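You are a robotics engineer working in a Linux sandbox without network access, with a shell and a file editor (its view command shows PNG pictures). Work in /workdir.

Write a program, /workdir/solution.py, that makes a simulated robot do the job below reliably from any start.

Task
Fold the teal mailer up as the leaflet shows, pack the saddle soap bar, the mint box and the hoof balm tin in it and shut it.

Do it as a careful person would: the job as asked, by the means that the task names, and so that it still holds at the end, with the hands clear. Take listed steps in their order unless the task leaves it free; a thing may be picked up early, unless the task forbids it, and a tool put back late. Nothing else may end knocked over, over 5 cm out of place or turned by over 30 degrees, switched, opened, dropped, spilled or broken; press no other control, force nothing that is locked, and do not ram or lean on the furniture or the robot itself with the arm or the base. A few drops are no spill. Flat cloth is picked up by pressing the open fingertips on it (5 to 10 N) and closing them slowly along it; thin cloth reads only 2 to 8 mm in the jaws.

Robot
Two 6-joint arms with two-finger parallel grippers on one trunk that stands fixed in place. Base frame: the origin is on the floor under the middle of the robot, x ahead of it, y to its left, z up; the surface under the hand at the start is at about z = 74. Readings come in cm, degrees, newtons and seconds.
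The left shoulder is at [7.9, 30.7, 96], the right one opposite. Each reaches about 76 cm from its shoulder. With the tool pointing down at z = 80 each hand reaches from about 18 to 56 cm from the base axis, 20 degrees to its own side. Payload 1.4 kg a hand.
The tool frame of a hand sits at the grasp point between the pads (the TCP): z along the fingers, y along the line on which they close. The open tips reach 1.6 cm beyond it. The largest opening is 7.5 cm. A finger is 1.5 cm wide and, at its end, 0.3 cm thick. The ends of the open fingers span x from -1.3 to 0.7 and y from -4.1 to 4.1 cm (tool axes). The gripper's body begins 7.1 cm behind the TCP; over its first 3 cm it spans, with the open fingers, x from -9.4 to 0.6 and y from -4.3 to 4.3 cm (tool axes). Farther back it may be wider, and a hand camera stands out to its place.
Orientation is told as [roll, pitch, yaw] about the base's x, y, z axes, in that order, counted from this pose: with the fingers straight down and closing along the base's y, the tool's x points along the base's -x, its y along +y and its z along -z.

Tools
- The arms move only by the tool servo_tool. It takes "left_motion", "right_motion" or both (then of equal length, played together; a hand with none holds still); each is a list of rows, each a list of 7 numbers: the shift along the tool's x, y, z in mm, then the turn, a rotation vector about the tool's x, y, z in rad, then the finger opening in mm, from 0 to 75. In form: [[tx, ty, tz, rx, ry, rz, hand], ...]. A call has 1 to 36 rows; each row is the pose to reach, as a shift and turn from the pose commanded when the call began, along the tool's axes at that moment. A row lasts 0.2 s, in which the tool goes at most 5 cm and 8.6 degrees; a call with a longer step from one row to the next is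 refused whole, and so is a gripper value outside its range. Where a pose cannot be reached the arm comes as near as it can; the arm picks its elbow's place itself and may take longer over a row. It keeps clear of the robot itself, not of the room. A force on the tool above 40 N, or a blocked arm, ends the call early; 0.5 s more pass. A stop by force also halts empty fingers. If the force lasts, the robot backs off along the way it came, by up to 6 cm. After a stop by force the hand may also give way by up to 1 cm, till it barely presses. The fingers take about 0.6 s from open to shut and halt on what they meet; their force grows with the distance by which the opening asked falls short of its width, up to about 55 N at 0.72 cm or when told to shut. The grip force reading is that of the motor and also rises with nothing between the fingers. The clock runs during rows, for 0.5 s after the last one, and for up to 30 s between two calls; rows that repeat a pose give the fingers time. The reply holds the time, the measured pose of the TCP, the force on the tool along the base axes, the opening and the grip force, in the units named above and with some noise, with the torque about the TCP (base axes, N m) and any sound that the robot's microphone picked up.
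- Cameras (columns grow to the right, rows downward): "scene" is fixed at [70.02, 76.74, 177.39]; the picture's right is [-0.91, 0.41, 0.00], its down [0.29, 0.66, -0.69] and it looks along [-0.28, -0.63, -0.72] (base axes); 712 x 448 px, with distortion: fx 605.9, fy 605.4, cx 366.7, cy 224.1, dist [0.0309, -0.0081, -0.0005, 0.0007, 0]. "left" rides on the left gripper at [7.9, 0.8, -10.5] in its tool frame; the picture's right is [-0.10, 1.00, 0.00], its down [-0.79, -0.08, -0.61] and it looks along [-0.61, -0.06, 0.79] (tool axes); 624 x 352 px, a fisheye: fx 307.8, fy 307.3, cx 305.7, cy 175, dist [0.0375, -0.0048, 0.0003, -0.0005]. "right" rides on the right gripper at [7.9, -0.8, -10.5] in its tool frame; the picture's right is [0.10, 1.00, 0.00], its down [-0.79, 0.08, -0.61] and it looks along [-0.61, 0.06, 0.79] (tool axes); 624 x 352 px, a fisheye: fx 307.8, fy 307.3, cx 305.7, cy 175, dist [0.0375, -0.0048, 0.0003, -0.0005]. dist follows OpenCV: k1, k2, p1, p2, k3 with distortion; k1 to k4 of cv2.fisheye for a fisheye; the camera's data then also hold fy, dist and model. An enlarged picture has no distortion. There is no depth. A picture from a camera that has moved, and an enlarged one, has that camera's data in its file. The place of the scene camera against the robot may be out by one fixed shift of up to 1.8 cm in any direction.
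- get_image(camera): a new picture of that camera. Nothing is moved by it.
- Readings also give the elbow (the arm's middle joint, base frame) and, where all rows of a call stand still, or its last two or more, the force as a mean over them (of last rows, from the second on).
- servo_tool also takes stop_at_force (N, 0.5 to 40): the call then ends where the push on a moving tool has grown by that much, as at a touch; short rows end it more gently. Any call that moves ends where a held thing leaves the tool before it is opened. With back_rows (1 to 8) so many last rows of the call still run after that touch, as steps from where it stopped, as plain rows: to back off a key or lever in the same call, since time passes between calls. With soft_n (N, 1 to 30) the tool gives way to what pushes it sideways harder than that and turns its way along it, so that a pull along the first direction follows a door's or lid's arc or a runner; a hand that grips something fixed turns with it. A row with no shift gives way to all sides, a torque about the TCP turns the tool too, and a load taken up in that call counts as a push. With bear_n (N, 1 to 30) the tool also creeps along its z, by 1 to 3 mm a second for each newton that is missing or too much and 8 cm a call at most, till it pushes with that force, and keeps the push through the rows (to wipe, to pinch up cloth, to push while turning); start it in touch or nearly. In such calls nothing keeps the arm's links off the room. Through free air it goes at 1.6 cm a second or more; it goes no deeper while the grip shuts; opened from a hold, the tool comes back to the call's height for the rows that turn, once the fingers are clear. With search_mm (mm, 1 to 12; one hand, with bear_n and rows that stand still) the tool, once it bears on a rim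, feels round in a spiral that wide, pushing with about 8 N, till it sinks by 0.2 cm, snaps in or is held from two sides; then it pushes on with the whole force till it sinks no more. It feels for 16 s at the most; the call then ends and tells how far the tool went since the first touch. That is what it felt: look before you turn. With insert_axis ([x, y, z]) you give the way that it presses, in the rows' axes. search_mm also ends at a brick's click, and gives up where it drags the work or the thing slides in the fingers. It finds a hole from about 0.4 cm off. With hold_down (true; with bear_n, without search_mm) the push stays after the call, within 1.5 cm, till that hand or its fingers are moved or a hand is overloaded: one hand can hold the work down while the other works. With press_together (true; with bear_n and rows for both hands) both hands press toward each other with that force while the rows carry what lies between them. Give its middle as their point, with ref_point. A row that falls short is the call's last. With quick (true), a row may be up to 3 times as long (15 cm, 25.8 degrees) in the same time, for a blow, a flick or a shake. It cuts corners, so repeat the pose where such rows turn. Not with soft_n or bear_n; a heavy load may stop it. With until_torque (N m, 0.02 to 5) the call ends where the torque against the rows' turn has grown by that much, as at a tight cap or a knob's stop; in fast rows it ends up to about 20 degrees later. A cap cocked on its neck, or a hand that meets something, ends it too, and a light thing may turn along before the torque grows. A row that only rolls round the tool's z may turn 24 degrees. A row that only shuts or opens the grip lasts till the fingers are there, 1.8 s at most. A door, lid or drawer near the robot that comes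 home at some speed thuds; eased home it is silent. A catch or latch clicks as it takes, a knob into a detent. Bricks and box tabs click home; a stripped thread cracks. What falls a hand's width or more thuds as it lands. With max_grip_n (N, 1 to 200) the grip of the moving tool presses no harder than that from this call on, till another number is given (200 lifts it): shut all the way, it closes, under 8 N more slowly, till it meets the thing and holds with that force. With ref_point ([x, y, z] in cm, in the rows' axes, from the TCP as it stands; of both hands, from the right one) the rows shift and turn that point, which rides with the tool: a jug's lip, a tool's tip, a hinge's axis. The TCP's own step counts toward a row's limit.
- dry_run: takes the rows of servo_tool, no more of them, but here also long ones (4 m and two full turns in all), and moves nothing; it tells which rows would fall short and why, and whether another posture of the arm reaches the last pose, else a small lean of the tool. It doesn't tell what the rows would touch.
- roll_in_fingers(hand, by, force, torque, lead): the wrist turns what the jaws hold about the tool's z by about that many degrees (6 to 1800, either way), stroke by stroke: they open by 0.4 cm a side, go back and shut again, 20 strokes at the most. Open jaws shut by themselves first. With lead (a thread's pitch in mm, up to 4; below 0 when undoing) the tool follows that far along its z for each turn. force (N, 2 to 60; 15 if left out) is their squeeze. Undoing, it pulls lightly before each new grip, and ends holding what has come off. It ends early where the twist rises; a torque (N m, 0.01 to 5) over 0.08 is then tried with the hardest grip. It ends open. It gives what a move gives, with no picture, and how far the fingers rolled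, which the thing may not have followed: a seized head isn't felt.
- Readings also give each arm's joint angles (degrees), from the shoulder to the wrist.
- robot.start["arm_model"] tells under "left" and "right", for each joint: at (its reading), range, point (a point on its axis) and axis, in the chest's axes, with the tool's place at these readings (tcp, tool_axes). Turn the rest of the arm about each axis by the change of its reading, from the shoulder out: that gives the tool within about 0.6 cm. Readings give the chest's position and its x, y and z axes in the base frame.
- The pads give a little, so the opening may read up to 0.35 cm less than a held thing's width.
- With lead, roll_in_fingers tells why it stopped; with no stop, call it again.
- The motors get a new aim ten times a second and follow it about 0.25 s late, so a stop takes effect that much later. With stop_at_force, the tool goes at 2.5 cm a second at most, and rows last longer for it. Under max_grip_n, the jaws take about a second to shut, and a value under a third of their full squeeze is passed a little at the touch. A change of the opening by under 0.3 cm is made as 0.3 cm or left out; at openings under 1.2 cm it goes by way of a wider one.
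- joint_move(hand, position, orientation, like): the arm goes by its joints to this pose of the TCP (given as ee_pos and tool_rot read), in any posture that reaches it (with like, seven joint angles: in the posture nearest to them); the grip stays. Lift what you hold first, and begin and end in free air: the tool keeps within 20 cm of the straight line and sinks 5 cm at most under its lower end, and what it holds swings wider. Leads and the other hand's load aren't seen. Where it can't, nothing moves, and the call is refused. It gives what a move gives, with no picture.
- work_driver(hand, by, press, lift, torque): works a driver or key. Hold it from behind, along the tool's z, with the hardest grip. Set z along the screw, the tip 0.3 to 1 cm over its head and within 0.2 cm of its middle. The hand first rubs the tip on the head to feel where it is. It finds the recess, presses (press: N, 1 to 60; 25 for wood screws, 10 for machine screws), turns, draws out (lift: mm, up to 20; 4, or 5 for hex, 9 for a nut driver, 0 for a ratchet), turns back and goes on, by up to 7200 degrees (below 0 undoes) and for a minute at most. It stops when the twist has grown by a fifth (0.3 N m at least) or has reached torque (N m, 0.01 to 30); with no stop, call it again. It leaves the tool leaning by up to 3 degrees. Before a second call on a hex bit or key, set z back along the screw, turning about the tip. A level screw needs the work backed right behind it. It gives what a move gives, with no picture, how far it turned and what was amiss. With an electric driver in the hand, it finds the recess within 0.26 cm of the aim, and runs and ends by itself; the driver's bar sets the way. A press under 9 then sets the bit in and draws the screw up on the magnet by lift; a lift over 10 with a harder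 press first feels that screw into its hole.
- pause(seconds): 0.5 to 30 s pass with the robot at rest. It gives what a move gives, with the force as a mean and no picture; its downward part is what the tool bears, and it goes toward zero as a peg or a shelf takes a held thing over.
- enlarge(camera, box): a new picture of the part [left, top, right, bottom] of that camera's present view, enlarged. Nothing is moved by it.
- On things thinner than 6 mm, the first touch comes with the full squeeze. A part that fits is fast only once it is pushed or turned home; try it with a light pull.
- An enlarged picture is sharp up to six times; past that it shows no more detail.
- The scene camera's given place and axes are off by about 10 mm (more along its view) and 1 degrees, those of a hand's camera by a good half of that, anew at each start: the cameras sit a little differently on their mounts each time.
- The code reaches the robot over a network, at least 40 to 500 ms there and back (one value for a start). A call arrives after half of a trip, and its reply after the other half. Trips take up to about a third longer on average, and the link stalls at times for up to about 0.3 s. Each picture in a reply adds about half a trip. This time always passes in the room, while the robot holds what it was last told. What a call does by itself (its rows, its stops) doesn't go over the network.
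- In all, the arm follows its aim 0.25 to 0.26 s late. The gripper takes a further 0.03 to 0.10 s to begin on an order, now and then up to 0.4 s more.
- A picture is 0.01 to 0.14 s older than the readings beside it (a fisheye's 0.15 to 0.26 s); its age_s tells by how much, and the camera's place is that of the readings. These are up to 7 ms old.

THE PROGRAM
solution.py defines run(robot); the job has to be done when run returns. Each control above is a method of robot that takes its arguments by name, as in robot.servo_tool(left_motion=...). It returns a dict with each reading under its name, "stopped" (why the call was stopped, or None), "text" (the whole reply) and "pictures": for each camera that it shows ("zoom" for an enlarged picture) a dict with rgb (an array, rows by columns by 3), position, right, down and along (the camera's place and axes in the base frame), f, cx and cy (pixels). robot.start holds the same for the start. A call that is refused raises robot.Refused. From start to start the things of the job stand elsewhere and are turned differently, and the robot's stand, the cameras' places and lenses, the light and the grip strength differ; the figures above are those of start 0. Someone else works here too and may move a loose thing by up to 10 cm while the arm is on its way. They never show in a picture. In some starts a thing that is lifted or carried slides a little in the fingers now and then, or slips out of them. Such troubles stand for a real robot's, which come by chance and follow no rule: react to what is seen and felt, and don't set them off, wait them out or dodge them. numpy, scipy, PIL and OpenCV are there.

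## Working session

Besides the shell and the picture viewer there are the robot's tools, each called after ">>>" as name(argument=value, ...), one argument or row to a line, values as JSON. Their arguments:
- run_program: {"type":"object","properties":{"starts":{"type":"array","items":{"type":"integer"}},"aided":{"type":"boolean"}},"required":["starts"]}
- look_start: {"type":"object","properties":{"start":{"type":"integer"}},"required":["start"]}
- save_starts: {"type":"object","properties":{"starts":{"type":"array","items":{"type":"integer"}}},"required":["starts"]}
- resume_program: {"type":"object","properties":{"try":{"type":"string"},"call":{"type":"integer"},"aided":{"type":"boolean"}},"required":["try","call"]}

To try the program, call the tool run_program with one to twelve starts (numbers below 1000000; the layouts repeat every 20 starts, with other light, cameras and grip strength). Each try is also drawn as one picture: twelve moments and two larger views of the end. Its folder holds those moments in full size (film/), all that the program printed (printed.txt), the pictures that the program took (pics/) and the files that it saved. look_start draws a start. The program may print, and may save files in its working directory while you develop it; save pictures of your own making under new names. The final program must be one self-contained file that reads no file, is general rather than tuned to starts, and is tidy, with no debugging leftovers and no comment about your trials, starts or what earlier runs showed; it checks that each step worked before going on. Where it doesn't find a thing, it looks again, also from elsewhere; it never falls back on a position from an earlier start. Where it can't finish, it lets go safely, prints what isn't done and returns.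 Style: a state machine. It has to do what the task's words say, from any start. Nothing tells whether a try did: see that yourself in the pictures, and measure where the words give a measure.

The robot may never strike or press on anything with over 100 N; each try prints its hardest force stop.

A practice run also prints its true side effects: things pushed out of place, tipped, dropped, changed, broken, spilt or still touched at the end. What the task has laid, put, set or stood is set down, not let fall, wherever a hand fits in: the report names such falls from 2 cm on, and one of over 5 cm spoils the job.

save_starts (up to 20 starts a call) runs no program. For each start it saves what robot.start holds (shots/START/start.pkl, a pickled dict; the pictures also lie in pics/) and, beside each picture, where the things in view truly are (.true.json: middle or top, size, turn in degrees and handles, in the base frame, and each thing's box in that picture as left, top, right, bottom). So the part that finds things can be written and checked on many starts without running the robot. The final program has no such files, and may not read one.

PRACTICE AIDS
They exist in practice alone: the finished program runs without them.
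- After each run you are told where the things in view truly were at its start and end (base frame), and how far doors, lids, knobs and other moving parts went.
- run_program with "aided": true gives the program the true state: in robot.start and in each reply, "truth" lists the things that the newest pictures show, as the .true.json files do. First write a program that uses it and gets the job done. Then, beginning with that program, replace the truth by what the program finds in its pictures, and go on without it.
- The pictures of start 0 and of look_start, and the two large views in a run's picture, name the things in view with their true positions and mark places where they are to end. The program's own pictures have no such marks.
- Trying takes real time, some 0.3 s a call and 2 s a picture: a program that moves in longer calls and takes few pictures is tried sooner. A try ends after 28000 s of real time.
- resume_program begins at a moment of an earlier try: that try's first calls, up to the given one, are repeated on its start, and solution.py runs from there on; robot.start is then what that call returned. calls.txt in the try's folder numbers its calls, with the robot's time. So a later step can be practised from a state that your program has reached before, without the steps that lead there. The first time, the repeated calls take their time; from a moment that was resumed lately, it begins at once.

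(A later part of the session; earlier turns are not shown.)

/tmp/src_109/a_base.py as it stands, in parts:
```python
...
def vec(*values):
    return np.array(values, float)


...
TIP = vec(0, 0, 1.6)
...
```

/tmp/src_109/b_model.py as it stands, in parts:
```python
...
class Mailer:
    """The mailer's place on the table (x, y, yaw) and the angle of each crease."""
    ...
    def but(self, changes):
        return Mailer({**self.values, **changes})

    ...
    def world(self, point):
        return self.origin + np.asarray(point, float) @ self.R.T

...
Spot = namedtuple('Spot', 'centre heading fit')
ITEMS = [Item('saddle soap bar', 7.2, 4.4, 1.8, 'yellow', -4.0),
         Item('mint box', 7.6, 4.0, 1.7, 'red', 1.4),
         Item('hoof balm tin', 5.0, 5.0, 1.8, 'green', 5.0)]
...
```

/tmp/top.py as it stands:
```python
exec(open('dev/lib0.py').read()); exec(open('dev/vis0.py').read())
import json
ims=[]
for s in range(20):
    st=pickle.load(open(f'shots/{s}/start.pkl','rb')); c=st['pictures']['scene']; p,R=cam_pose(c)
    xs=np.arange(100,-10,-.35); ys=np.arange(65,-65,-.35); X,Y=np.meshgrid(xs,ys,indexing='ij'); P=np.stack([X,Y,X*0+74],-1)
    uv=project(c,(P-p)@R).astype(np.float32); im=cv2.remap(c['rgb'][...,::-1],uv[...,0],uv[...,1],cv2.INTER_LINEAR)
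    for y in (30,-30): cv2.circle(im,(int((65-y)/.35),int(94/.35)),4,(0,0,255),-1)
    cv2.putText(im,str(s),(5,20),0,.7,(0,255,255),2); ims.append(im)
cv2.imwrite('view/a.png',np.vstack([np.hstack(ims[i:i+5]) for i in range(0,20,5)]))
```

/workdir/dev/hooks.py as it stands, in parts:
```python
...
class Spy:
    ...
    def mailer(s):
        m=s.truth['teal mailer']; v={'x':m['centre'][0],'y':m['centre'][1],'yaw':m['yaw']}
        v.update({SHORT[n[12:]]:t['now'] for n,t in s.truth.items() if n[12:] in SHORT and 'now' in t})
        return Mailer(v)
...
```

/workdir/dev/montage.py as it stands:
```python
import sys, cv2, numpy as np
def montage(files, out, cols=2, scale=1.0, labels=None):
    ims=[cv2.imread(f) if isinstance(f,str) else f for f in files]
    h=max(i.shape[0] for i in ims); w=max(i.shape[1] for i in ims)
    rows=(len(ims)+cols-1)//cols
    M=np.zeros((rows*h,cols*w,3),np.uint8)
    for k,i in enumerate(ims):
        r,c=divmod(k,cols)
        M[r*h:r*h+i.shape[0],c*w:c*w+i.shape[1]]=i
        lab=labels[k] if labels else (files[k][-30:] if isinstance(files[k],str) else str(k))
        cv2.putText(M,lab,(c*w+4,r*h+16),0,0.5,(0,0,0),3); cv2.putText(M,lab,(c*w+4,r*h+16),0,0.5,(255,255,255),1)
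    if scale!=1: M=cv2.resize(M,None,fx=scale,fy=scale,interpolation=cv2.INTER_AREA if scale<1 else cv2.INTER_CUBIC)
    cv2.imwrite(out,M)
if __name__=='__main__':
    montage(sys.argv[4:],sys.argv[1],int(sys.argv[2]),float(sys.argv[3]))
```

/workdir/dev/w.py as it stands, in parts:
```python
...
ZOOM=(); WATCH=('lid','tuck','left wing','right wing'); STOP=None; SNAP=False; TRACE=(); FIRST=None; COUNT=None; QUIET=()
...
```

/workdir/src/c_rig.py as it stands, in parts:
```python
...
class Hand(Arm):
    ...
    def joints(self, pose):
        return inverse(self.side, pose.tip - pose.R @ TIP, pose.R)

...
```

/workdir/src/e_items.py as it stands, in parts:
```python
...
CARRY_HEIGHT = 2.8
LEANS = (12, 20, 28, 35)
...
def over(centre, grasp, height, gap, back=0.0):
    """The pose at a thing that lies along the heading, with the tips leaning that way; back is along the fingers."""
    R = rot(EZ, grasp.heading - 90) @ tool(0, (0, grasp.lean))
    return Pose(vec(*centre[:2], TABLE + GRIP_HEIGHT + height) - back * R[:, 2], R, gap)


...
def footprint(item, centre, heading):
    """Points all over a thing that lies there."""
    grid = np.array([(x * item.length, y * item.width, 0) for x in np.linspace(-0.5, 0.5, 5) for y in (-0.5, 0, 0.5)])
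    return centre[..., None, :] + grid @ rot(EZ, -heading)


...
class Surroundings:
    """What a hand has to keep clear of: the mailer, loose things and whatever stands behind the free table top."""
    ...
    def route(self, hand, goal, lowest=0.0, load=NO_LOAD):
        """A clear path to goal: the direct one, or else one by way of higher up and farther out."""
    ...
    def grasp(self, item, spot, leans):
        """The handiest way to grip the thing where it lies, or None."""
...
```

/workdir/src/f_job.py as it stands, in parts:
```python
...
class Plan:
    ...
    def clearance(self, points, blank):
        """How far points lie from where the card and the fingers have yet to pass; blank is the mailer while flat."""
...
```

View /tmp/a.png

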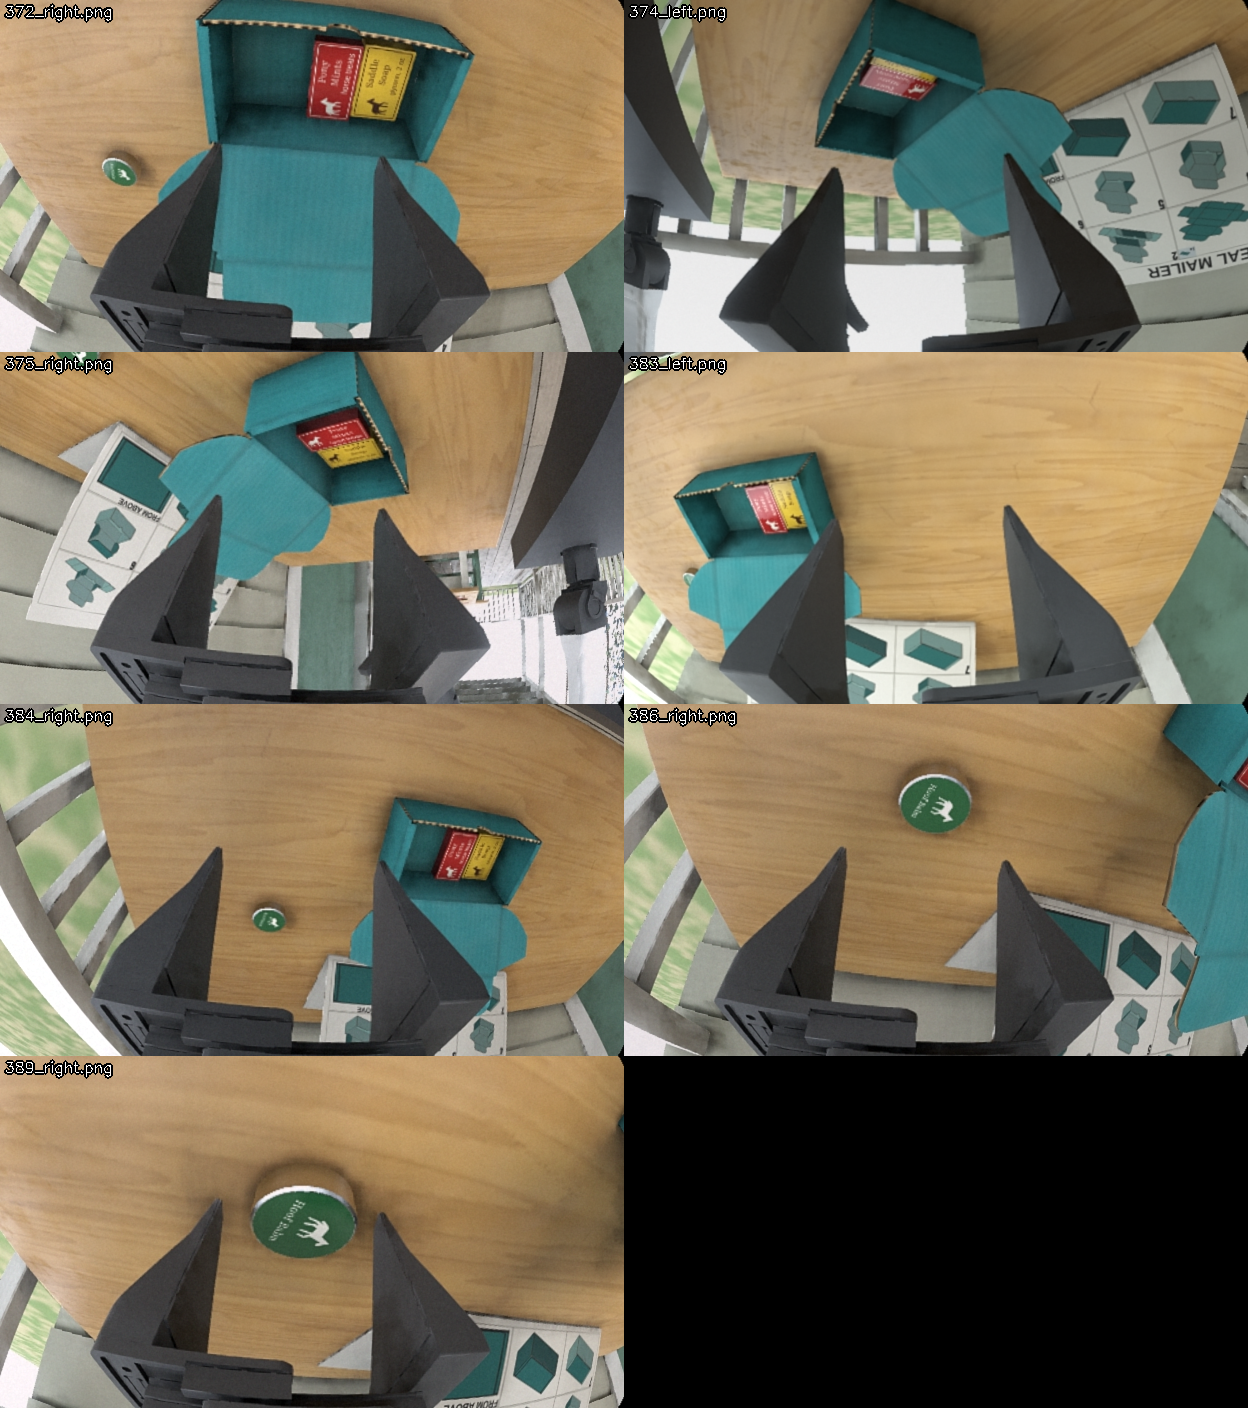

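```bash
cd /workdir; cat dev/dry3.py | head -70; cat dev/build.py; cat src/a_base.py
```

```text
"""dry3.py seed count [park]: random things packed on an ideal robot"""
import sys,glob,json,pickle
exec(open('/workdir/dev/top.py').read().split("if __name__")[0])
def truth(s):
    T={}
    for f in glob.glob(f'/workdir/shots/{s}/pics/*.true.json'):
        d=json.load(open(f)); T.update({t['name']:t for t in (d if isinstance(d,list) else d.get('things',d))})
    return T
VERBOSE='-v' in sys.argv
class DryRig(Rig):
    t=0; job=None
    def play(rig,steps,**o):
        W={}; n=len(next(iter(steps.values()))); rig.t+=n*.2+.9
        def low(k,v,i,what):
            if k not in W or v<W[k][0]: W[k]=(v,i,what)
        f=sys._getframe(1)
        while f.f_code.co_name in ('move','go','play','both','travel','run'): f=f.f_back
        m=rig.job.mailer; tree=m and card_tree(m)
        for i in range(n):
            A={h:cloud(a.side,inverse(a.side,*(a.aim_at(steps[h][i]) if h in steps else a.aim)[:2])[0],a.pose.gap) for h,a in rig.hands.items()}
            if i%2 and i<n-1: continue
            C={}
            for h,a in rig.hands.items():
                q,mg=a.joints(a.pose); C[h]=c=cloud(a.side,q,a.pose.gap)
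                if h not in steps: continue
                low('reach',mg,i,f'{h[0]} {q.round(0)}'); k=c[:,4]>0; z=c[k,2]-c[k,3]-TABLE; low('table',z.min(),i,h[0]+PART[int(c[k,4][z.argmin()])])
                low('platform',min(room(c),room(A[h])),i,h[0])
                if tree and (f.f_code.co_name in Job.__dict__ or f.f_code.co_name in Carrier.__dict__ or f.f_code.co_name!=rig.last or f.f_code.co_name in('hold','clasp','unclasp','let_go','drag')):
                    k=c[:,4]>(0 if f.f_code.co_name not in Job.__dict__ else -1); d,j=tree[0].query(c[k,:3]); d=d-c[k,3]-CARD/2; low('card',d.min(),i,f'{h[0]}{PART[int(c[k,4][d.argmin()])]}/{NAMES[tree[1][j[d.argmin()]]]}')
            for key,a,b in (('hands',C['left'],C['right']),('aims',A['left'],A['right'])):
                low(key,apart(a,b),i,'')
        for h in steps: rig.hands[h].aim=rig.hands[h].aim_at(steps[h][-1])
        rig.last=f.f_code.co_name
        lim={'reach':5,'table':.25,'platform':.8,'hands':2.5,'aims':2,'card':.5}
        bad=[f'{k} {v:.1f}@{i}/{n} {w}' for k,(v,i,w) in W.items() if v<lim[k]]
        if bad: print(f'   {f.f_code.co_name}:{f.f_lineno}','; '.join(bad))
    def wait(rig,s=.5): rig.t+=s
    def at(rig,h): return rig.hands[h].pose._replace(gap=rig.job.width if rig.laden else .25)
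    def view(rig,h,p=None): rig.t+=.5

import time
class DryJob(Job):
    def look(j,e=None): j.mailer=j.mailer.but(e or {}); j.both(LOOK)
    def find(j,item,v,boxed=False): return j.true[item]
_set,_fetch,_route,_take=Carrier.set_down,Carrier.fetch,Surroundings.route,Carrier.take
def set_down(c,item,g,centre,*a): _set(c,item,g,centre,*a); c.rig.job.true[item]=Spot(centre,g.heading,1)
def fetch(c,item,spot,way,ar): h=_fetch(c,item,spot,way,ar); c.rig.job.true[item]=spot._replace(centre=spot.centre+way); print('   fetched',spot.centre[:2],way[:2]); return h
def take(c,item,g,spot): print('   take',g.hand,np.array(g[1:])); c.rig.job.width=item.width; _take(c,item,g,spot)
def route(s,hand,goal,lowest=0,load=NO_LOAD):
    t=time.time(); r=_route(s,hand,goal,lowest,load); a=s.arms[hand].pose; d=np.r_[r[0].tip-a.tip,r[-2].tip-goal.tip][[1,2,4,5]]
    c=s.clearance([p for leg in zip([a]+r,r) for p in line(*leg)],load).min()
    if c<1 or abs(d[[0,2]]).max()>0 or max(r[0].tip[2]-max(a.tip[2],TABLE+lowest),0)>0: print('   route',sys._getframe(1).f_code.co_name,hand[0],d.round(),f'clear {c:.1f} {time.time()-t:.1f}s')
    return r
Carrier.set_down,Carrier.fetch,Surroundings.route,Carrier.take=set_down,fetch,route,take
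def ground_for(edge,foot):
    g=Ground.__new__(Ground); u,v=MAP_POINTS[...,0],MAP_POINTS[...,1]; g.table=depth_inside((u>edge)&(u<foot+20*(np.abs(v)>22))&(np.abs(v)<54)); g.room=depth_inside(u<foot+20*(np.abs(v)>22)); return g
if __name__=='__main__':
  st=pickle.load(open('/workdir/shots/7/start.pkl','rb'))
  class R: start=st; Refused=KeyError
  for seed in range(int(sys.argv[1]),int(sys.argv[1])+int(sys.argv[2])):
    rng=np.random.default_rng(seed); j=DryJob(R); j.rig.__class__=DryRig; j.rig.job=j; j.rig.last=''; j.ground=ground_for(14,rng.uniform(62,75))
    j.mailer=M(38.5,0,-90,front=89,back=90,lid=-48,left_wing=8,right_wing=8,**{f'{h} {p}':90 for h in HANDS for p in ('outer','top','inner','front ear','back ear')})
    item=ITEMS[rng.integers(3)]; side=-1 if item is ITEMS[2] else 1
    while 1:
        c=vec(rng.uniform(25,68),side*rng.uniform(8,42),TABLE); h=rng.uniform(0,180)
        if on_map(j.ground.table,c)>4 and not(abs(c[0]-38.5)<10 and abs(c[1])<14): break
    j.true={item:Spot(c,h,1)}; j.spots=dict(j.true); j.tin_hand='right'; j.rig.move({h:a.sweep(j.placed(h,LOOK,j.mailer)) for h,a in j.rig.hands.items()})
    print(seed,item.colour,c[:2].round(),round(h)); t=time.time(); j.attempt(('pack',item.name))
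"""build.py [experiment.py[,more.py] [checkpoint.pkl ...]] -> solution.py (no argument: the final program)"""
import sys,glob,base64,zlib,pickle
s=''.join(open(f).read() for f in sorted(glob.glob('/workdir/src/*.py')))
if len(sys.argv)>1:
    s+=open('/workdir/dev/hooks.py').read()
    B=[open(f,'rb').read() for f in sys.argv[2:]]; s+=f"CHECKPOINTS={[base64.b64encode(zlib.compress(b)) for b in B]!r}\n"
    s+=''.join(open(f).read() for f in sys.argv[1].split(','))
open('/workdir/solution.py','w').write(s); compile(s,'solution.py','exec')
"""Folds the teal mailer, packs the soap, the mint box and the tin in it and shuts it.

Lengths are in cm, angles in degrees, forces in N. The mailer's frame has its origin on the table
under the middle of the base, X to the right, Y toward the lid and Z up.
"""
import re
from collections import Counter, namedtuple

import cv2
import numpy as np
from scipy.optimize import least_squares
from scipy.spatial import KDTree
from scipy.spatial.transform import Rotation

TABLE = 74.0
HANDS = ('left', 'right')
SIDE = {'left': -1, 'right': 1}
OTHER = {'left': 'right', 'right': 'left'}
EX, EY, EZ = np.eye(3)


class Setback(Exception):
    """A step did not work out; it may be tried again after a new look."""


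# ---------------------------------------------------------------- geometry

def vec(*values):
    return np.array(values, float)


def unit(v):
    return np.asarray(v, float) / (np.linalg.norm(v, axis=-1, keepdims=True) + 1e-12)


def sind(angle):
    return np.sin(np.radians(angle))


def cosd(angle):
    return np.cos(np.radians(angle))


def wrap(angle, period=360):
    return (angle + period / 2) % period - period / 2


def rotvec(v):
    return Rotation.from_rotvec(v, degrees=True).as_matrix()


def logrot(R):
    return Rotation.from_matrix(R).as_rotvec(degrees=True)


def rot(axis, angle):
    return rotvec(np.multiply.outer(angle, axis))


DOWN = np.diag([-1.0, 1.0, -1.0])


def tool(yaw=0.0, lean=(0.0, 0.0)):
    """Attitude in the mailer's frame. At yaw 0 the camera is at the front and the fingers close
    along X; lean tells by how many degrees the tips then point toward X and Y."""
    return rotvec([lean[1], -lean[0], 0]) @ rot(EZ, yaw + 90) @ DOWN


# ---------------------------------------------------------------- arms

JOINT_LOW = vec(-148, -88, 2, -88, 2, -118)
JOINT_HIGH = vec(173, 118, 175, 88, 178, 118)
STIFFNESS = np.radians(vec(80, 80, 80, 10, 10, 10))     # N m per degree
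DEAD_BAND = vec(0.38, 1.15, 0.87, 0.85, 0.9, 0.9)       # by so much friction holds a joint back
DROOP = vec(0, 0.1, 0.14, 0.1, 0, 0)
BACKLASH = vec(0.2, 0.12, 0.06, 0.1, 0.1, 0.08)
UPPER_ARM, FOREARM, WRIST_LINK, HAND_LINK = 26.4, vec(24.5, 0, 6), 7.4, vec(4.4, 0, 16.63)
LINK_MASSES = vec(1.3, 1.0, 0.45, 0.4, 0.6)
FLANGE = np.array([[0, 0, 1.0], [0, 1, 0], [-1, 0, 0]])
TIP = vec(0, 0, 1.6)
HULL = np.array([(x, y, z, 0.3) for x in (-9.4, 0.6) for y in (-4.3, 4.3) for z in (-7.1, -10.1)]
                + [(7.9, 0, -10.5, 2.9), (-4.4, 0, -13, 3.1), (-4.4, 0, -16.6, 3.5)])      # balls: x, y, z, radius

Chain = namedtuple('Chain', 'tcp R origins axes')


def arm_base(side):
    return vec(6, -30 * side, 96)


def forward(side, q):
    """The tool's pose and each joint's origin and axis for angles q (..., 6)."""
    q1, q2, q3, q4, q5, q6 = np.moveaxis(np.asarray(q, float), -1, 0)
    R1 = rot(EZ, side * q1)
    R3 = R1 @ rot(EY, q2 + q3 - 90)
    R4 = R3 @ rot(EY, q4)
    R5 = R4 @ rot(EZ, -side * (q5 - 90))
    R = R5 @ rot(EX, side * q6) @ FLANGE
    shoulder = arm_base(side) + 2 * R1[..., 0]
    elbow = shoulder + UPPER_ARM * (R1 @ rot(EY, q2))[..., 2]
    knuckle = elbow + R3 @ FOREARM
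    wrist = knuckle + WRIST_LINK * R4[..., 0]
    origins = [shoulder - 2 * R1[..., 0], shoulder, elbow, knuckle, wrist, wrist]
    axes = [side * R1[..., 2], R1[..., 1], R1[..., 1], R1[..., 1], -side * R4[..., 2], side * R5[..., 0]]
    return Chain(wrist + R @ HAND_LINK, R, np.stack(origins, -2), np.stack(axes, -2))


def inverse(side, tcp, R):
    """Joint angles for a pose of the tool, and their least distance from a limit (below 0: out of reach)."""
    wrist = tcp - R @ HAND_LINK - arm_base(side)
    swing = np.degrees(np.arctan2(wrist[1], wrist[0]))
    pitch, yaw, roll = Rotation.from_matrix(rot(EZ, -swing) @ R @ FLANGE.T).as_euler('YZX', degrees=True)
    out = np.hypot(*wrist[:2]) - 2 - WRIST_LINK * cosd(pitch)
    up = wrist[2] + WRIST_LINK * sind(pitch)
    span, fore = np.hypot(out, up), np.linalg.norm(FOREARM)

    def corner(a, b, c):
        return np.degrees(np.arccos(np.clip((a * a + b * b - c * c) / (2 * a * b), -1, 1)))

    q2 = 90 - np.degrees(np.arctan2(up, out)) - corner(UPPER_ARM, span, fore)
    q3 = 180 - corner(UPPER_ARM, fore, span) + np.degrees(np.arctan2(FOREARM[2], FOREARM[0]))
    q = vec(side * swing, q2, q3, pitch - q2 - q3 + 90, 90 - side * yaw, side * roll)
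    return q, min((q - JOINT_LOW).min(), (JOINT_HIGH - q).min(), 4 * (UPPER_ARM + fore - span - 0.5))


def trunk_clearance(side, q, gap):
    """How far the hand, its camera and its wrist keep from the platform and the arms' columns."""
    chain = forward(side, q)
    hull = np.vstack([HULL, [(0, y * (gap / 2 + 0.3), 1.6, 0.3) for y in (-1, 1)]])
    balls = np.vstack([chain.tcp + hull[:, :3] @ chain.R.T, chain.origins[4] - 5.8 * side * chain.axes[4]])
    platform = np.linalg.norm(np.maximum(np.abs(balls - vec(0, 0, 80)) - vec(17.3, 43, 5), 0), axis=1)
    beside = np.hypot(balls[:, 0] - 6, np.abs(balls[:, 1]) - 30) - 6.5
    column = np.hypot(np.maximum(beside, 0), np.maximum(balls[:, 2] - 98, 0))
    return (np.minimum(platform, column) - np.r_[hull[:, 3], 3.7]).min()


def joint_torques(chain, point, force):
    """N m at each joint for a force at a point."""
    return (chain.axes * np.cross(point - chain.origins, force)).sum(-1) / 100


def weight_torques(chain):
    _, shoulder, elbow, knuckle, wrist, _ = chain.origins
    centres = [(shoulder + elbow) / 2, (elbow + knuckle) / 2, knuckle, wrist, wrist + 8 * chain.R[:, 2]]
    return sum(joint_torques(chain, centre, -9.81 * mass * EZ) * (np.arange(6) <= last)
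               for centre, mass, last in zip(centres, LINK_MASSES, (1, 2, 2, 3, 5)))


class Arm:
    """What lies between an arm's readings and its true pose: joint offsets, sag and the camera's seat."""

    PRIOR = np.r_[np.zeros(6), 0, 0.1, 0.3, 0.3, 0.3, 0, np.zeros(6)]
    SPREAD = np.r_[1, 1, 1.5, 3, 3, 3, 1e-3, 0.15, 0.3, 0.5, 0.5, 1e-3, 0.4, 0.4, 0.4, 0.7, 0.7, 0.7]

    def __init__(self, hand, start):
        self.side = SIDE[hand]
        self.errors = self.PRIOR.copy()
        chain, picture = forward(self.side, read_joints(start, hand)), start['pictures'][hand]
        self.seat = chain.R.T @ (picture['position'] - chain.tcp), chain.R.T @ picture_axes(picture)

    def deviation(self, q, lead):
        sag = self.errors[6:12] * weight_torques(forward(self.side, q))
        return self.errors[:6] + sag - BACKLASH * lead / DEAD_BAND

    def camera(self, q_true):
        chain = forward(self.side, q_true)
        position, axes = self.seat[0] + self.errors[12:15], self.seat[1] @ rotvec(self.errors[15:])
        return chain.tcp + chain.R @ position, chain.R @ axes


def read_joints(reply, hand):
    return np.array(reply[hand + '_joint angles'], float)[[0, 1, 3, 4, 5, 6]]


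def picture_axes(picture):
    return Rotation.from_matrix(np.stack([picture[k] for k in ('right', 'down', 'along')], 1)).as_matrix()
```

```bash
cd /workdir; export OMP_NUM_THREADS=1; cat > dev/ck.py <<'E'
"""helpers: load a checkpoint offline"""
import sys,pickle,io
exec(open('/workdir/dev/top.py').read().split("if __name__")[0])
class Dev(Job): pass
def load_ck(f):
    d=pickle.load(open(f,'rb'))
    class U(pickle.Unpickler):
        def persistent_load(s,n): return None if n=='robot' else globals()[n]
    return U(io.BytesIO(d['job'])).load(),d
E
cat > /tmp/t.py <<'E'
exec(open('/workdir/dev/ck.py').read())
j,d=load_ck('/workdir/runs/110_start22/ck_319.pkl')
item=ITEMS[2]; spot=Spot(vec(53.3,-24.5,74),0,.7); print(j.spots)
around=j.around(item); g=around.grasp(item,spot,LEANS[:2]); print(g)
arm=j.rig.hands['right']; arm.pose=over(spot.centre,g,CARRY_HEIGHT,0); print(arm.joints(arm.pose))
m=j.mailer; g=g._replace(heading=m['yaw']+180); beside=m.world(vec(19,-1,0)); print(beside)
goal=over(beside,g,CARRY_HEIGHT,0); print(arm.joints(goal))
load=(footprint(item,goal.tip,g.heading)-goal.tip)@goal.R+TIP; load=np.c_[load,np.full(len(load),.5)]
r=j.around().route('right',goal,load=load)
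for p in r: print(p.tip.round(1),arm.joints(p)[0].round(),j.around().clearance([p],load).round(1))
E
python3 /tmp/t.py; sed -n '340,350p' runs/110_start22/calls.txt
```

```text
{}
Grasp(hand='right', heading=np.float64(6.632514615138463), lean=12, gap=7.5)
(array([ 6.63, 52.42, 71.55, 44.03, 90.  ,  0.  ]), np.float64(23.6916354855872))
[ 37.55 -19.44  74.  ]
(array([ 19.34,  26.01, 117.71,  32.13,  78.73, -69.62]), np.float64(48.37701348469686))
[ 53.3 -32.5  77.4] [-3. 52. 73. 44. 88. -9.] [10.2]
[ 51.7 -30.4  77.5] [ -0.  49.  78.  42.  87. -17.] [10.5]
[ 50.  -28.4  77.7] [  3.  45.  84.  41.  86. -24.] [8.6]
[ 48.2 -26.6  77.7] [  5.  42.  90.  39.  85. -32.] [4.9]
[ 46.3 -24.9  77.7] [  8.  39.  95.  38.  83. -39.] [2.6]
[ 44.2 -23.3  77.7] [ 11.  36. 101.  36.  82. -47.] [2.9]
[ 42.1 -21.9  77.7] [ 14.  32. 106.  35.  81. -55.] [2.5]
[ 39.9 -20.6  77.6] [ 17.  29. 112.  34.  80. -62.] [3.1]
[ 37.6 -19.4  77.4] [ 19.  26. 118.  32.  79. -70.] [5.5]
[ 37.6 -19.4  77.4] [ 19.  26. 118.  32.  79. -70.] [5.5]
340 829.8 s servo_tool
341 831.0 s servo_tool
342 836.1 s servo_tool
343 839.3 s servo_tool
344 842.5 s servo_tool
345 843.9 s servo_tool
346 846.5 s servo_tool
347 848.9 s servo_tool
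348 854.0 s servo_tool
349 854.1 s get_image
350 859.5 s servo_tool
```

```bash
cd /workdir; cat > dev/o.py <<'E'
TRACE=('carry','pack','set_down','take'); QUIET=('make_room','check_packed'); SNAP='z'; ZOOM=((0,0,5),26); COUNT=1
E
python3 dev/build.py dev/w.py,dev/o.py runs/110_start22/ck_319.pkl
```

```text
(no output)
```

>>> resume_program(
  try="110_start22",
  call=319,
  aided=true,
)

```text
start 22: the program ran to its end; ended at 843 s after 47 calls; force stops 0; side effects: none; picture: runs/111_start22/film.png
truly, at the start (base frame, cm): teal mailer middle [34.2, 9.2, 74.1], turned -88.0 degrees; saddle soap bar middle [41.1, 51.0, 74.9], turned 147.0 degrees; teal mailer inside top [34.6, 9.2, 74.3], turned -88.0 degrees; mint box middle [48.9, 35.1, 74.8], turned 125.0 degrees; hoof balm tin middle [42.7, -18.8, 74.9], turned -44.0 degrees; teal mailer right front ear middle [26.5, -2.4, 74.1], turned to -0.0 degrees (shut 90.0, open 0.0); teal mailer front wall middle [26.0, 8.8, 74.1], turned to 0.0 degrees (shut 90.0, open 0.0); teal mailer right outer wall middle [34.7, -3.3, 74.1], turned to -0.0 degrees (shut 90.0, open 0.0); teal mailer right wall top middle [34.8, -6.8, 74.1], turned to -0.0 degrees (shut 90.0, open 0.0); teal mailer right inner wall middle [35.0, -10.2, 74.1], turned to -0.0 degrees (shut 90.0, open 0.0); teal mailer right back ear middle [42.8, -1.8, 74.1], turned to 0.0 degrees (shut 90.0, open 0.0); teal mailer back wall middle [42.5, 9.5, 74.1], turned to -0.0 degrees (shut 90.0, open 0.0); teal mailer left inner wall middle [33.5, 28.5, 74.1], turned to -0.0 degrees (shut 90.0, open 0.0); teal mailer left front ear middle [25.7, 20.1, 74.1], turned to -0.0 degrees (shut 90.0, open 0.0); teal mailer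 left wall top middle [33.6, 25.1, 74.1], turned to -0.0 degrees (shut 90.0, open 0.0); teal mailer left outer wall middle [33.8, 21.6, 74.1], turned to -0.0 degrees (shut 90.0, open 0.0)
truly, at the end (base frame, cm): teal mailer middle [38.0, -1.0, 74.1], turned -90.0 degrees; saddle soap bar middle [38.7, 4.0, 75.2], turned -180.0 degrees; teal mailer inside top [38.4, -1.0, 74.3], turned -90.0 degrees; mint box middle [39.2, -0.3, 75.1], turned 180.0 degrees; hoof balm tin middle [37.9, -5.0, 75.2], turned 67.0 degrees; teal mailer right wall top middle [38.0, -10.1, 80.5], turned to 81.6 degrees (shut 90.0, open 0.0); teal mailer left wall top middle [38.0, 8.0, 80.5], turned to 81.3 degrees (shut 90.0, open 0.0); teal mailer right lid wing middle [46.8, -11.6, 84.0], turned to 7.5 degrees (shut 90.0, open 0.0); teal mailer right front ear middle [35.1, -10.0, 77.2], turned to 89.5 degrees (shut 90.0, open 0.0); teal mailer right outer wall middle [38.0, -10.4, 77.3], turned to 89.6 degrees (shut 90.0, open 0.0); teal mailer right inner wall middle [38.0, -9.7, 77.5], turned to 97.7 degrees (shut 90.0, open 0.0); teal mailer left lid wing middle [47.0, 9.4, 83.7], turned to 0.7 degrees (shut 90.0, open 0.0); teal mailer left outer wall middle [38.0, 8.3, 77.3], turned to 89.6 degrees (shut 90.0, open 0.0); teal mailer left inner wall middle [38.0, 7.6, 77.5], turned to 97.9 degrees (shut 90.0, open 0.0); teal mailer right back ear middle [40.9, -10.1, 77.2], turned to 89.5 degrees (shut 90.0, open 0.0); teal mailer front wall middle [32.8, -1.0, 77.3], turned to 89.7 degrees (shut 90.0, open 0.0)
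truly, parts that move: teal mailer right front ear turns from 90 (shut) to 0 (open) degrees: -0 at the start, -40.5 to 163.6 on the way, 89.5 at the end; teal mailer front wall turns from 90 (shut) to 0 (open) degrees: 0 at the start, 0 to 150.1 on the way, 89.7 at the end; teal mailer right outer wall turns from 90 (shut) to 0 (open) degrees: -0 at the start, -0 to 90.5 on the way, 89.6 at the end; teal mailer right wall top turns from 90 (shut) to 0 (open) degrees: -0 at the start, -0.1 to 99.3 on the way, 81.6 at the end; teal mailer right inner wall turns from 90 (shut) to 0 (open) degrees: -0 at the start, -0 to 99.3 on the way, 97.7 at the end; teal mailer right back ear turns from 90 (shut) to 0 (open) degrees: 0 at the start, -65.5 to 152.4 on the way, 89.5 at the end; teal mailer back wall turns from 90 (shut) to 0 (open) degrees: -0 at the start, -0.2 to 157.4 on the way, 89.3 at the end; teal mailer left inner wall turns from 90 (shut) to 0 (open) degrees: -0 at the start, -0 to 99.2 on the way, 97.9 at the end
```

```bash
cd /workdir; cut -c1-200 runs/111_start22/log.txt
```

```text
319 t782 pack hoof balm tin
    320 make_room l tip=[24.9 -4.  15.8] e=[-0.1 -0.  -0.2] dR=[ 0.  0. -0.] g=7.50
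        M(38.1,-0.4,74.1,-91) rw=8 lid=-48 lw=1
    322 make_room r tip=[ 5.2  1.3 10.1] e=[-0.3  0.2  0.1] dR=[1. 0. 1.] g=3.30
        M(38.1,-0.4,74.1,-91) rw=8 lid=-48 tuck=0
    324 make_room r tip=[5.4 1.  1. ] e=[-0.1 -0.1 -0. ] dR=[ 0. -0. -0.] g=1.20
        M(38.1,-0.4,74.1,-91) rw=8 lid=-48
    326 make_room r tip=[4.6 1.2 1. ] e=[-0.   0.1  0. ] dR=[ 0. -0. -0.] g=4.80
        M(38.0,-1.0,74.1,-90) lid=-48 rw=8
    328 make_room r tip=[ 4.8  1.7 10.8] e=[-0.   0.6 -0.2] dR=[ 1.  0. -0.] g=3.60
        M(38.0,-1.0,74.1,-90) lid=-48 rw=8 tuck=0
    330 both l tip=[25.1 -4.1 16.2] e=[0.1 0.1 0.2] dR=[0. 0. 0.] g=7.50
    330 both r tip=[25.1 -3.5 16.3] e=[0.1 0.2 0.3] dR=[ 0. -0. -1.] g=7.45
        M(38.0,-1.0,74.1,-90) rw=8 lw=1
    332 both l tip=[22.4 -9.6 21.8] e=[ 0.  -0.1 -0.2] dR=[-1.  0.  0.] g=7.50
    332 both r tip=[21.7 -9.2 21.7] e=[ 0.1 -0.2 -0.3] dR=[-0. -0.  0.] g=7.45
        M(38.0,-1.0,74.1,-90) rw=8 lw=1
  find balm [ 53.55 -24.7 ] 0 f0.74 err [ 0.45 -0.1 ]
    336 travel r tip=[24.5 13.4  8.4] e=[ 0.2 -0.  -0. ] dR=[ 0. -1.  0.] g=7.45
        M(38.0,-1.0,74.1,-90) rw=8 lid=-48 tuck=0 lw=1
  find balm [ 53.45 -24.6 ] 0 f0.79 err [0.35 0.  ]
    339 reach_round r tip=[24.1 15.1  0.7] e=[0.1 0.1 0.1] dR=[ 0. -1.  0.] g=7.45
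        M(38.0,-1.0,74.1,-90) rw=8 lid=-48 lw=1
  find balm [ 53.3 -24.5] 0 f0.75 err [0.2 0.1]
    342 take r tip=[23.7 15.   0.6] e=[-0.2  0.2 -0. ] dR=[ 0. -1.  0.] g=7.05
        M(38.0,-1.0,74.1,-90) rw=8 lid=-48 lw=1
    344 take r tip=[23.8 14.8  0.4] e=[-0.1 -0.  -0.2] dR=[ 0. -1. -0.] g=4.92
        M(38.0,-1.0,74.1,-90) rw=8 lid=-48 lw=1
    346 take r tip=[23.8 14.8  2.9] e=[-0.1  0.  -0.5] dR=[-0. -1.  0.] g=4.92
        M(38.0,-1.0,74.1,-90) rw=8 lid=-48 tuck=0
    348 travel r tip=[18.9 -1.   3.3] e=[-0.1  0.  -0.1] dR=[-0.  0.  1.] g=4.92
        M(38.0,-1.0,74.1,-90) rw=8 lid=-48
    350 pack r tip=[ 4.9 -0.1  8.6] e=[-0.1 -0.1 -0.1] dR=[-0. -0.  0.] g=4.92
        M(38.0,-1.0,74.1,-90) lid=-48 rw=8
    352 set_down r tip=[ 4.6 -0.3  1. ] e=[ 0.4 -0.3  0.1] dR=[-0. -1. -0.] g=4.92
        M(38.0,-1.0,74.1,-90) lid=-48 rw=8
    354 set_down r tip=[ 4.5 -0.2  0.6] e=[ 0.3 -0.2 -0.2] dR=[-0. -1. -0.] g=5.90
        M(38.0,-1.0,74.1,-90) lid=-48 rw=8
    356 set_down r tip=[5.7 0.1 9.3] e=[0.3 0.1 0. ] dR=[ 0. -0. -0.] g=5.92
        M(38.0,-1.0,74.1,-90) rw=8 lid=-48
    358 check_packed l tip=[25.  -3.8 16. ] e=[ 0.   0.2 -0. ] dR=[-0.  0.  0.] g=7.50
        M(38.0,-1.0,74.1,-90) rw=8 lid=-48 tuck=0
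    360 check_packed r tip=[ 2.  -1.6 15. ] e=[-0.  -0.1  0. ] dR=[ 0. -0.  0.] g=7.42
        M(38.0,-1.0,74.1,-90) lid=-48 rw=8
  find balm [4.35 0.14] 0 f0.66 err [0.95 0.2 ]
    363 both l tip=[13.9 -4.  17.2] e=[-0.1  0.2  0.2] dR=[0. 0. 0.] g=7.50
    363 both r tip=[14.  -3.7 17.3] e=[-0.   0.1  0.3] dR=[0. 0. 0.] g=7.42
        M(38.0,-1.0,74.1,-90) rw=8 lw=1
  saw a0.71 M(38.6,-1.1,-90) front=89 back=90 lid=-49 lfe=90 lbe=90 lo=90 lt=90 li=90 rfe=90 rbe=90 rw=7 ro=90 rt=90 ri=90 | [ 0.13 -0.06 -0.61] lt+9 li-8 rt+8 ri-8
```

```bash
cd /workdir; tail -48 runs/111_start22/calls.txt | grep -v enlarge | tr '\n' ';'; echo; cat runs/110_start22/printed.txt | grep -v "^    " | tail -5 | cut -c1-200; python3 - <<'E'
import pickle
for n in ('338_findh','349_findh','352_look'):
    d=pickle.load(open(f'/workdir/runs/110_start22/rec_{n}.pkl','rb'))
    print(n,{k:(v['centre'],v.get('yaw')) for k,v in d['truth'].items() if k in('teal mailer','hoof balm tin','mint box','saddle soap bar')}, [s for s in d['seen'] if 'mailer' not in s])
E
```

```text
319 782.0 s get_image;320 783.7 s servo_tool;322 786.9 s servo_tool;324 789.0 s servo_tool;326 791.4 s servo_tool;328 793.7 s servo_tool;330 796.4 s servo_tool;332 800.0 s servo_tool;334 800.2 s get_image;335 800.3 s get_image;336 804.0 s servo_tool;338 804.2 s get_image;339 807.1 s servo_tool;341 807.3 s get_image;342 808.7 s servo_tool;344 811.5 s servo_tool;346 812.8 s servo_tool;348 818.5 s servo_tool;350 821.7 s servo_tool;352 825.0 s servo_tool;354 826.4 s servo_tool;356 829.1 s servo_tool;358 831.7 s servo_tool;360 837.0 s servo_tool;362 837.1 s get_image;363 842.5 s servo_tool;365 842.7 s get_image;366 842.9 s get_image;
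338_findh {'teal mailer': ([38.0, -1.0, 74.1], -90.0), 'saddle soap bar': ([38.7, 4.0, 75.2], -179.0), 'mint box': ([39.2, -0.3, 75.1], -180.0), 'hoof balm tin': ([53.1, -24.6, 74.9], -16.0)} ['saddle soap bar', 'hoof balm tin', 'mint box']
349_findh {'teal mailer': ([28.5, 17.9, 74.1], -126.0), 'saddle soap bar': ([32.7, 21.5, 75.2], 146.0), 'mint box': ([29.9, 17.9, 75.1], 145.0), 'hoof balm tin': ([38.0, -5.3, 74.9], 67.0)} ['saddle soap bar', 'hoof balm tin', 'mint box']
352_look {'teal mailer': ([28.5, 17.9, 74.1], -126.0), 'saddle soap bar': ([32.7, 21.5, 75.2], 146.0), 'mint box': ([29.9, 17.9, 75.1], 145.0), 'hoof balm tin': ([38.0, -5.3, 74.9], 67.0)} ['saddle soap bar', 'hoof balm tin', 'mint box']
```

```bash
cd /workdir; cat > solution.py <<'E'
def run(robot):
    print({k:robot.start[k] for k in robot.start if 'ee_pos' in k or 'tool_rot' in k or 'force' in k or 'gap' in k})
    print(robot.start['text'][:600])
    for c in ('scene','left','right'):
        r=robot.get_image(camera=c)
        print(c,[(t['name'],t.get('middle') or t.get('centre'),t.get('yaw')) for t in r.get('truth',[]) if t['name'] in('teal mailer','hoof balm tin')])
E
```

```text
(no output)
```

>>> resume_program(
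  try="110_start22",
  call=342,
  aided=true,
)

```text
start 22: the program ran to its end; ended at 836 s after 3 calls; force stops 0; side effects: prize balm is still touched; prize box right dust is still touched; picture: runs/112_start22/film.png
truly, at the start (base frame, cm): teal mailer middle [34.2, 9.2, 74.1], turned -88.0 degrees; saddle soap bar middle [41.1, 51.0, 74.9], turned 147.0 degrees; teal mailer inside top [34.6, 9.2, 74.3], turned -88.0 degrees; mint box middle [48.9, 35.1, 74.8], turned 125.0 degrees; hoof balm tin middle [42.7, -18.8, 74.9], turned -44.0 degrees; teal mailer right front ear middle [26.5, -2.4, 74.1], turned to -0.0 degrees (shut 90.0, open 0.0); teal mailer front wall middle [26.0, 8.8, 74.1], turned to 0.0 degrees (shut 90.0, open 0.0); teal mailer right outer wall middle [34.7, -3.3, 74.1], turned to -0.0 degrees (shut 90.0, open 0.0); teal mailer right wall top middle [34.8, -6.8, 74.1], turned to -0.0 degrees (shut 90.0, open 0.0); teal mailer right inner wall middle [35.0, -10.2, 74.1], turned to -0.0 degrees (shut 90.0, open 0.0); teal mailer right back ear middle [42.8, -1.8, 74.1], turned to 0.0 degrees (shut 90.0, open 0.0); teal mailer back wall middle [42.5, 9.5, 74.1], turned to -0.0 degrees (shut 90.0, open 0.0); teal mailer left inner wall middle [33.5, 28.5, 74.1], turned to -0.0 degrees (shut 90.0, open 0.0); teal mailer left front ear middle [25.7, 20.1, 74.1], turned to -0.0 degrees (shut 90.0, open 0.0); teal mailer left wall top middle [33.6, 25.1, 74.1], turned to -0.0 degrees (shut 90.0, open 0.0); teal mailer left outer wall middle [33.8, 21.6, 74.1], turned to -0.0 degrees (shut 90.0, open 0.0)
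truly, at the end (base frame, cm): teal mailer middle [32.4, 4.7, 74.1], turned -123.0 degrees; saddle soap bar middle [35.7, 8.7, 75.2], turned 149.0 degrees; teal mailer inside top [32.8, 4.5, 74.3], turned -123.0 degrees; mint box middle [33.7, 4.7, 75.1], turned 148.0 degrees; hoof balm tin middle [37.2, -19.1, 77.8], turned 68.0 degrees; teal mailer right lid wing middle [33.7, -8.7, 84.1], turned to 5.2 degrees (shut 90.0, open 0.0); teal mailer right outer wall middle [27.3, -3.1, 77.3], turned to 89.6 degrees (shut 90.0, open 0.0); teal mailer right wall top middle [27.5, -2.9, 80.5], turned to 82.2 degrees (shut 90.0, open 0.0); teal mailer right inner wall middle [27.7, -2.6, 77.5], turned to 97.0 degrees (shut 90.0, open 0.0); teal mailer lid middle [39.6, 0.0, 84.0], turned to -45.8 degrees (shut 90.0, open 0.0); teal mailer tuck flap middle [44.2, -2.9, 89.5], turned to 0.0 degrees (shut 90.0, open 0.0); teal mailer left wall top middle [37.3, 12.3, 80.5], turned to 82.0 degrees (shut 90.0, open 0.0); teal mailer back wall middle [36.7, 1.9, 77.3], turned to 91.1 degrees (shut 90.0, open 0.0); teal mailer left inner wall middle [37.1, 11.9, 77.5], turned to 97.3 degrees (shut 90.0, open 0.0); teal mailer left outer wall middle [37.5, 12.5, 77.3], turned to 89.6 degrees (shut 90.0, open 0.0); teal mailer front wall middle [28.1, 7.5, 77.3], turned to 89.8 degrees (shut 90.0, open 0.0)
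truly, parts that move: teal mailer right front ear turns from 90 (shut) to 0 (open) degrees: -0 at the start, -0 to -0 on the way, -0 at the end; teal mailer front wall turns from 90 (shut) to 0 (open) degrees: 0 at the start, 0 to 89.8 on the way, 89.8 at the end; teal mailer right outer wall turns from 90 (shut) to 0 (open) degrees: -0 at the start, -0 to 89.6 on the way, 89.6 at the end; teal mailer right wall top turns from 90 (shut) to 0 (open) degrees: -0 at the start, -0 to 82.2 on the way, 82.2 at the end; teal mailer right inner wall turns from 90 (shut) to 0 (open) degrees: -0 at the start, -0 to 97.9 on the way, 97 at the end; teal mailer right back ear turns from 90 (shut) to 0 (open) degrees: 0 at the start, 0 to 89.5 on the way, 89.5 at the end; teal mailer back wall turns from 90 (shut) to 0 (open) degrees: -0 at the start, -0 to 91.1 on the way, 91.1 at the end; teal mailer left inner wall turns from 90 (shut) to 0 (open) degrees: -0 at the start, -0 to 97.9 on the way, 97.3 at the end
{'left_ee_pos': [28.64, 22.18, 97.8], 'left_tool_rot': [1.0, 3.2, -0.7], 'left_contact_force': [-1.9, 1.6, -1.3], 'left_mean force': [-1.79, 1.15, -1.07], 'left_finger_gap': 7.5, 'left_finger_force': 0.0, 'right_ee_pos': [37.15, -19.7, 79.1], 'right_tool_rot': [0.8, -11.4, 88.0], 'right_contact_force': [3.6, 1.1, -1.0], 'right_mean force': [3.02, 0.4, -0.75], 'right_finger_gap': 4.92, 'right_finger_force': 12.1}
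time: 836.1
left_ee_pos: [28.64, 22.18, 97.8]
left_tool_rot: [1.0, 3.2, -0.7]
left_contact_force: [-1.9, 1.6, -1.3]
left_mean force: [-1.79, 1.15, -1.07]
left_torque: [-0.06, -0.03, -0.03]
left_finger_gap: 7.5
left_finger_force: 0.0
left_joint angles: [16.3, 5.1, 0.0, 100.3, 77.9, 90.1, 15.6]
left_elbow: [10.21, 28.81, 122.29]
right_ee_pos: [37.15, -19.7, 79.1]
right_tool_rot: [0.8, -11.4, 88.0]
right_contact_force: [3.6, 1.1, -1.0]
right_mean force: [3.02, 0.4, -0.75]
right_torque: [-0.02, 0.07, -0.04]
right_finger_gap: 4.92
right_finger_force: 12.1
right_joint angles: [19.8, 25.8, 0.0, 117.6
scene [('teal mailer', [32.4, 4.7, 74.1], -123.0), ('hoof balm tin', [37.2, -19.1, 77.8], 68.0)]
left [('teal mailer', [32.4, 4.7, 74.1], -123.0), ('hoof balm tin', [37.2, -19.1, 77.8], 68.0)]
right [('teal mailer', [32.4, 4.7, 74.1], -123.0), ('hoof balm tin', [37.2, -19.1, 77.8], 68.0)]
```

```bash
cd /workdir; export OMP_NUM_THREADS=1; cat > /tmp/t.py <<'E'
exec(open('/workdir/dev/ck.py').read())
j,d=load_ck('/workdir/runs/110_start22/ck_319.pkl')
print(j.off)
j.mailer=Mailer(pickle.load(open('/workdir/runs/110_start22/rec_338_findh.pkl','rb'))['mailer']) if 0 else j.mailer.but(pickle.load(open('/workdir/runs/110_start22/rec_338_findh.pkl','rb'))['mailer'])
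item=ITEMS[2]; spot=Spot(vec(53.55,-24.8,74),0,.7)
around=j.around(item); g=around.grasp(item,spot,LEANS[:2]); print(g)
spot=Spot(vec(53.3,-24.5,74),0,.7)
arm=j.rig.hands['right']; arm.pose=over(spot.centre,g,CARRY_HEIGHT,0); print(arm.joints(arm.pose))
m=j.mailer; g=g._replace(heading=m['yaw']+180); beside=m.world(vec(19,-1,0)); print(beside)
goal=over(beside,g,CARRY_HEIGHT,0); print(arm.joints(goal))
load=(footprint(item,goal.tip,g.heading)-goal.tip)@goal.R+TIP; load=np.c_[load,np.full(len(load),.5)]
r=j.around().route('right',goal,load=load)
true=Surroundings(j.rig.hands,m.but({'x':38+j.off['x'],'y':-1+j.off['y'],'yaw':-90,'lid':-48,'right wing':8}),{},j.ground)
for p in r: print(p.tip.round(1),arm.joints(p)[0].round(),j.around().clearance([p],load).round(1),true.clearance([p],load).round(1),true.clearance([p._replace(gap=4.9)],load).round(1))
E
python3 /tmp/t.py; grep -n "def cloud" -A22 dev/top.py
```

```text
{'x': np.float64(0.5125008150693091), 'y': np.float64(-0.028606184515995503), 'yaw': np.float64(0.33914848794651675)}
Grasp(hand='right', heading=np.float64(6.240984100313021), lean=12, gap=7.5)
(array([ 6.63, 52.42, 71.55, 44.03, 90.08,  0.38]), np.float64(23.69154487976138))
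[ 37.55 -19.39  74.  ]
(array([ 19.42,  26.03, 117.68,  32.12,  78.74, -69.53]), np.float64(48.47203971551343))
[ 53.3 -24.5  77.4] [ 7. 52. 72. 44. 90.  0.] [5.9] [5.5] [5.5]
[ 51.4 -23.6  77.6] [ 8. 49. 77. 43. 89. -8.] [5.3] [4.8] [4.8]
[ 49.5 -22.9  77.7] [ 10.  46.  83.  41.  87. -17.] [4.2] [3.7] [3.3]
[ 47.6 -22.2  77.7] [ 11.  43.  89.  40.  86. -26.] [2.] [1.9] [0.8]
[ 45.7 -21.5  77.8] [ 13.  39.  95.  38.  84. -35.] [1.4] [0.9] [-0.]
[ 43.7 -21.   77.7] [ 15.  36. 100.  37.  83. -43.] [1.2] [0.7] [1.8]
[ 41.7 -20.4  77.7] [ 16.  33. 106.  35.  82. -52.] [1.6] [1.3] [0.8]
[ 39.7 -19.9  77.6] [ 18.  29. 112.  34.  80. -61.] [3.2] [3.] [2.2]
[ 37.5 -19.4  77.4] [ 19.  26. 118.  32.  79. -70.] [5.5] [5.1] [4.3]
[ 37.5 -19.4  77.4] [ 19.  26. 118.  32.  79. -70.] [5.5] [5.1] [4.3]
```

```bash
cd /workdir; ls runs/112_start22/pics runs/112_start22/film | grep png; cd runs/112_start22; python3 ../../dev/montage.py /tmp/a.png 2 1 pics/*.png
```

```text
00_782s.png
01_782s.png
02_826s.png
03_826s.png
04_826s.png
05_826s.png
06_836s.png
07_836s.png
08_836s.png
09_836s.png
10_836s.png
11_836s.png
397_scene.png
398_left.png
399_right.png
```

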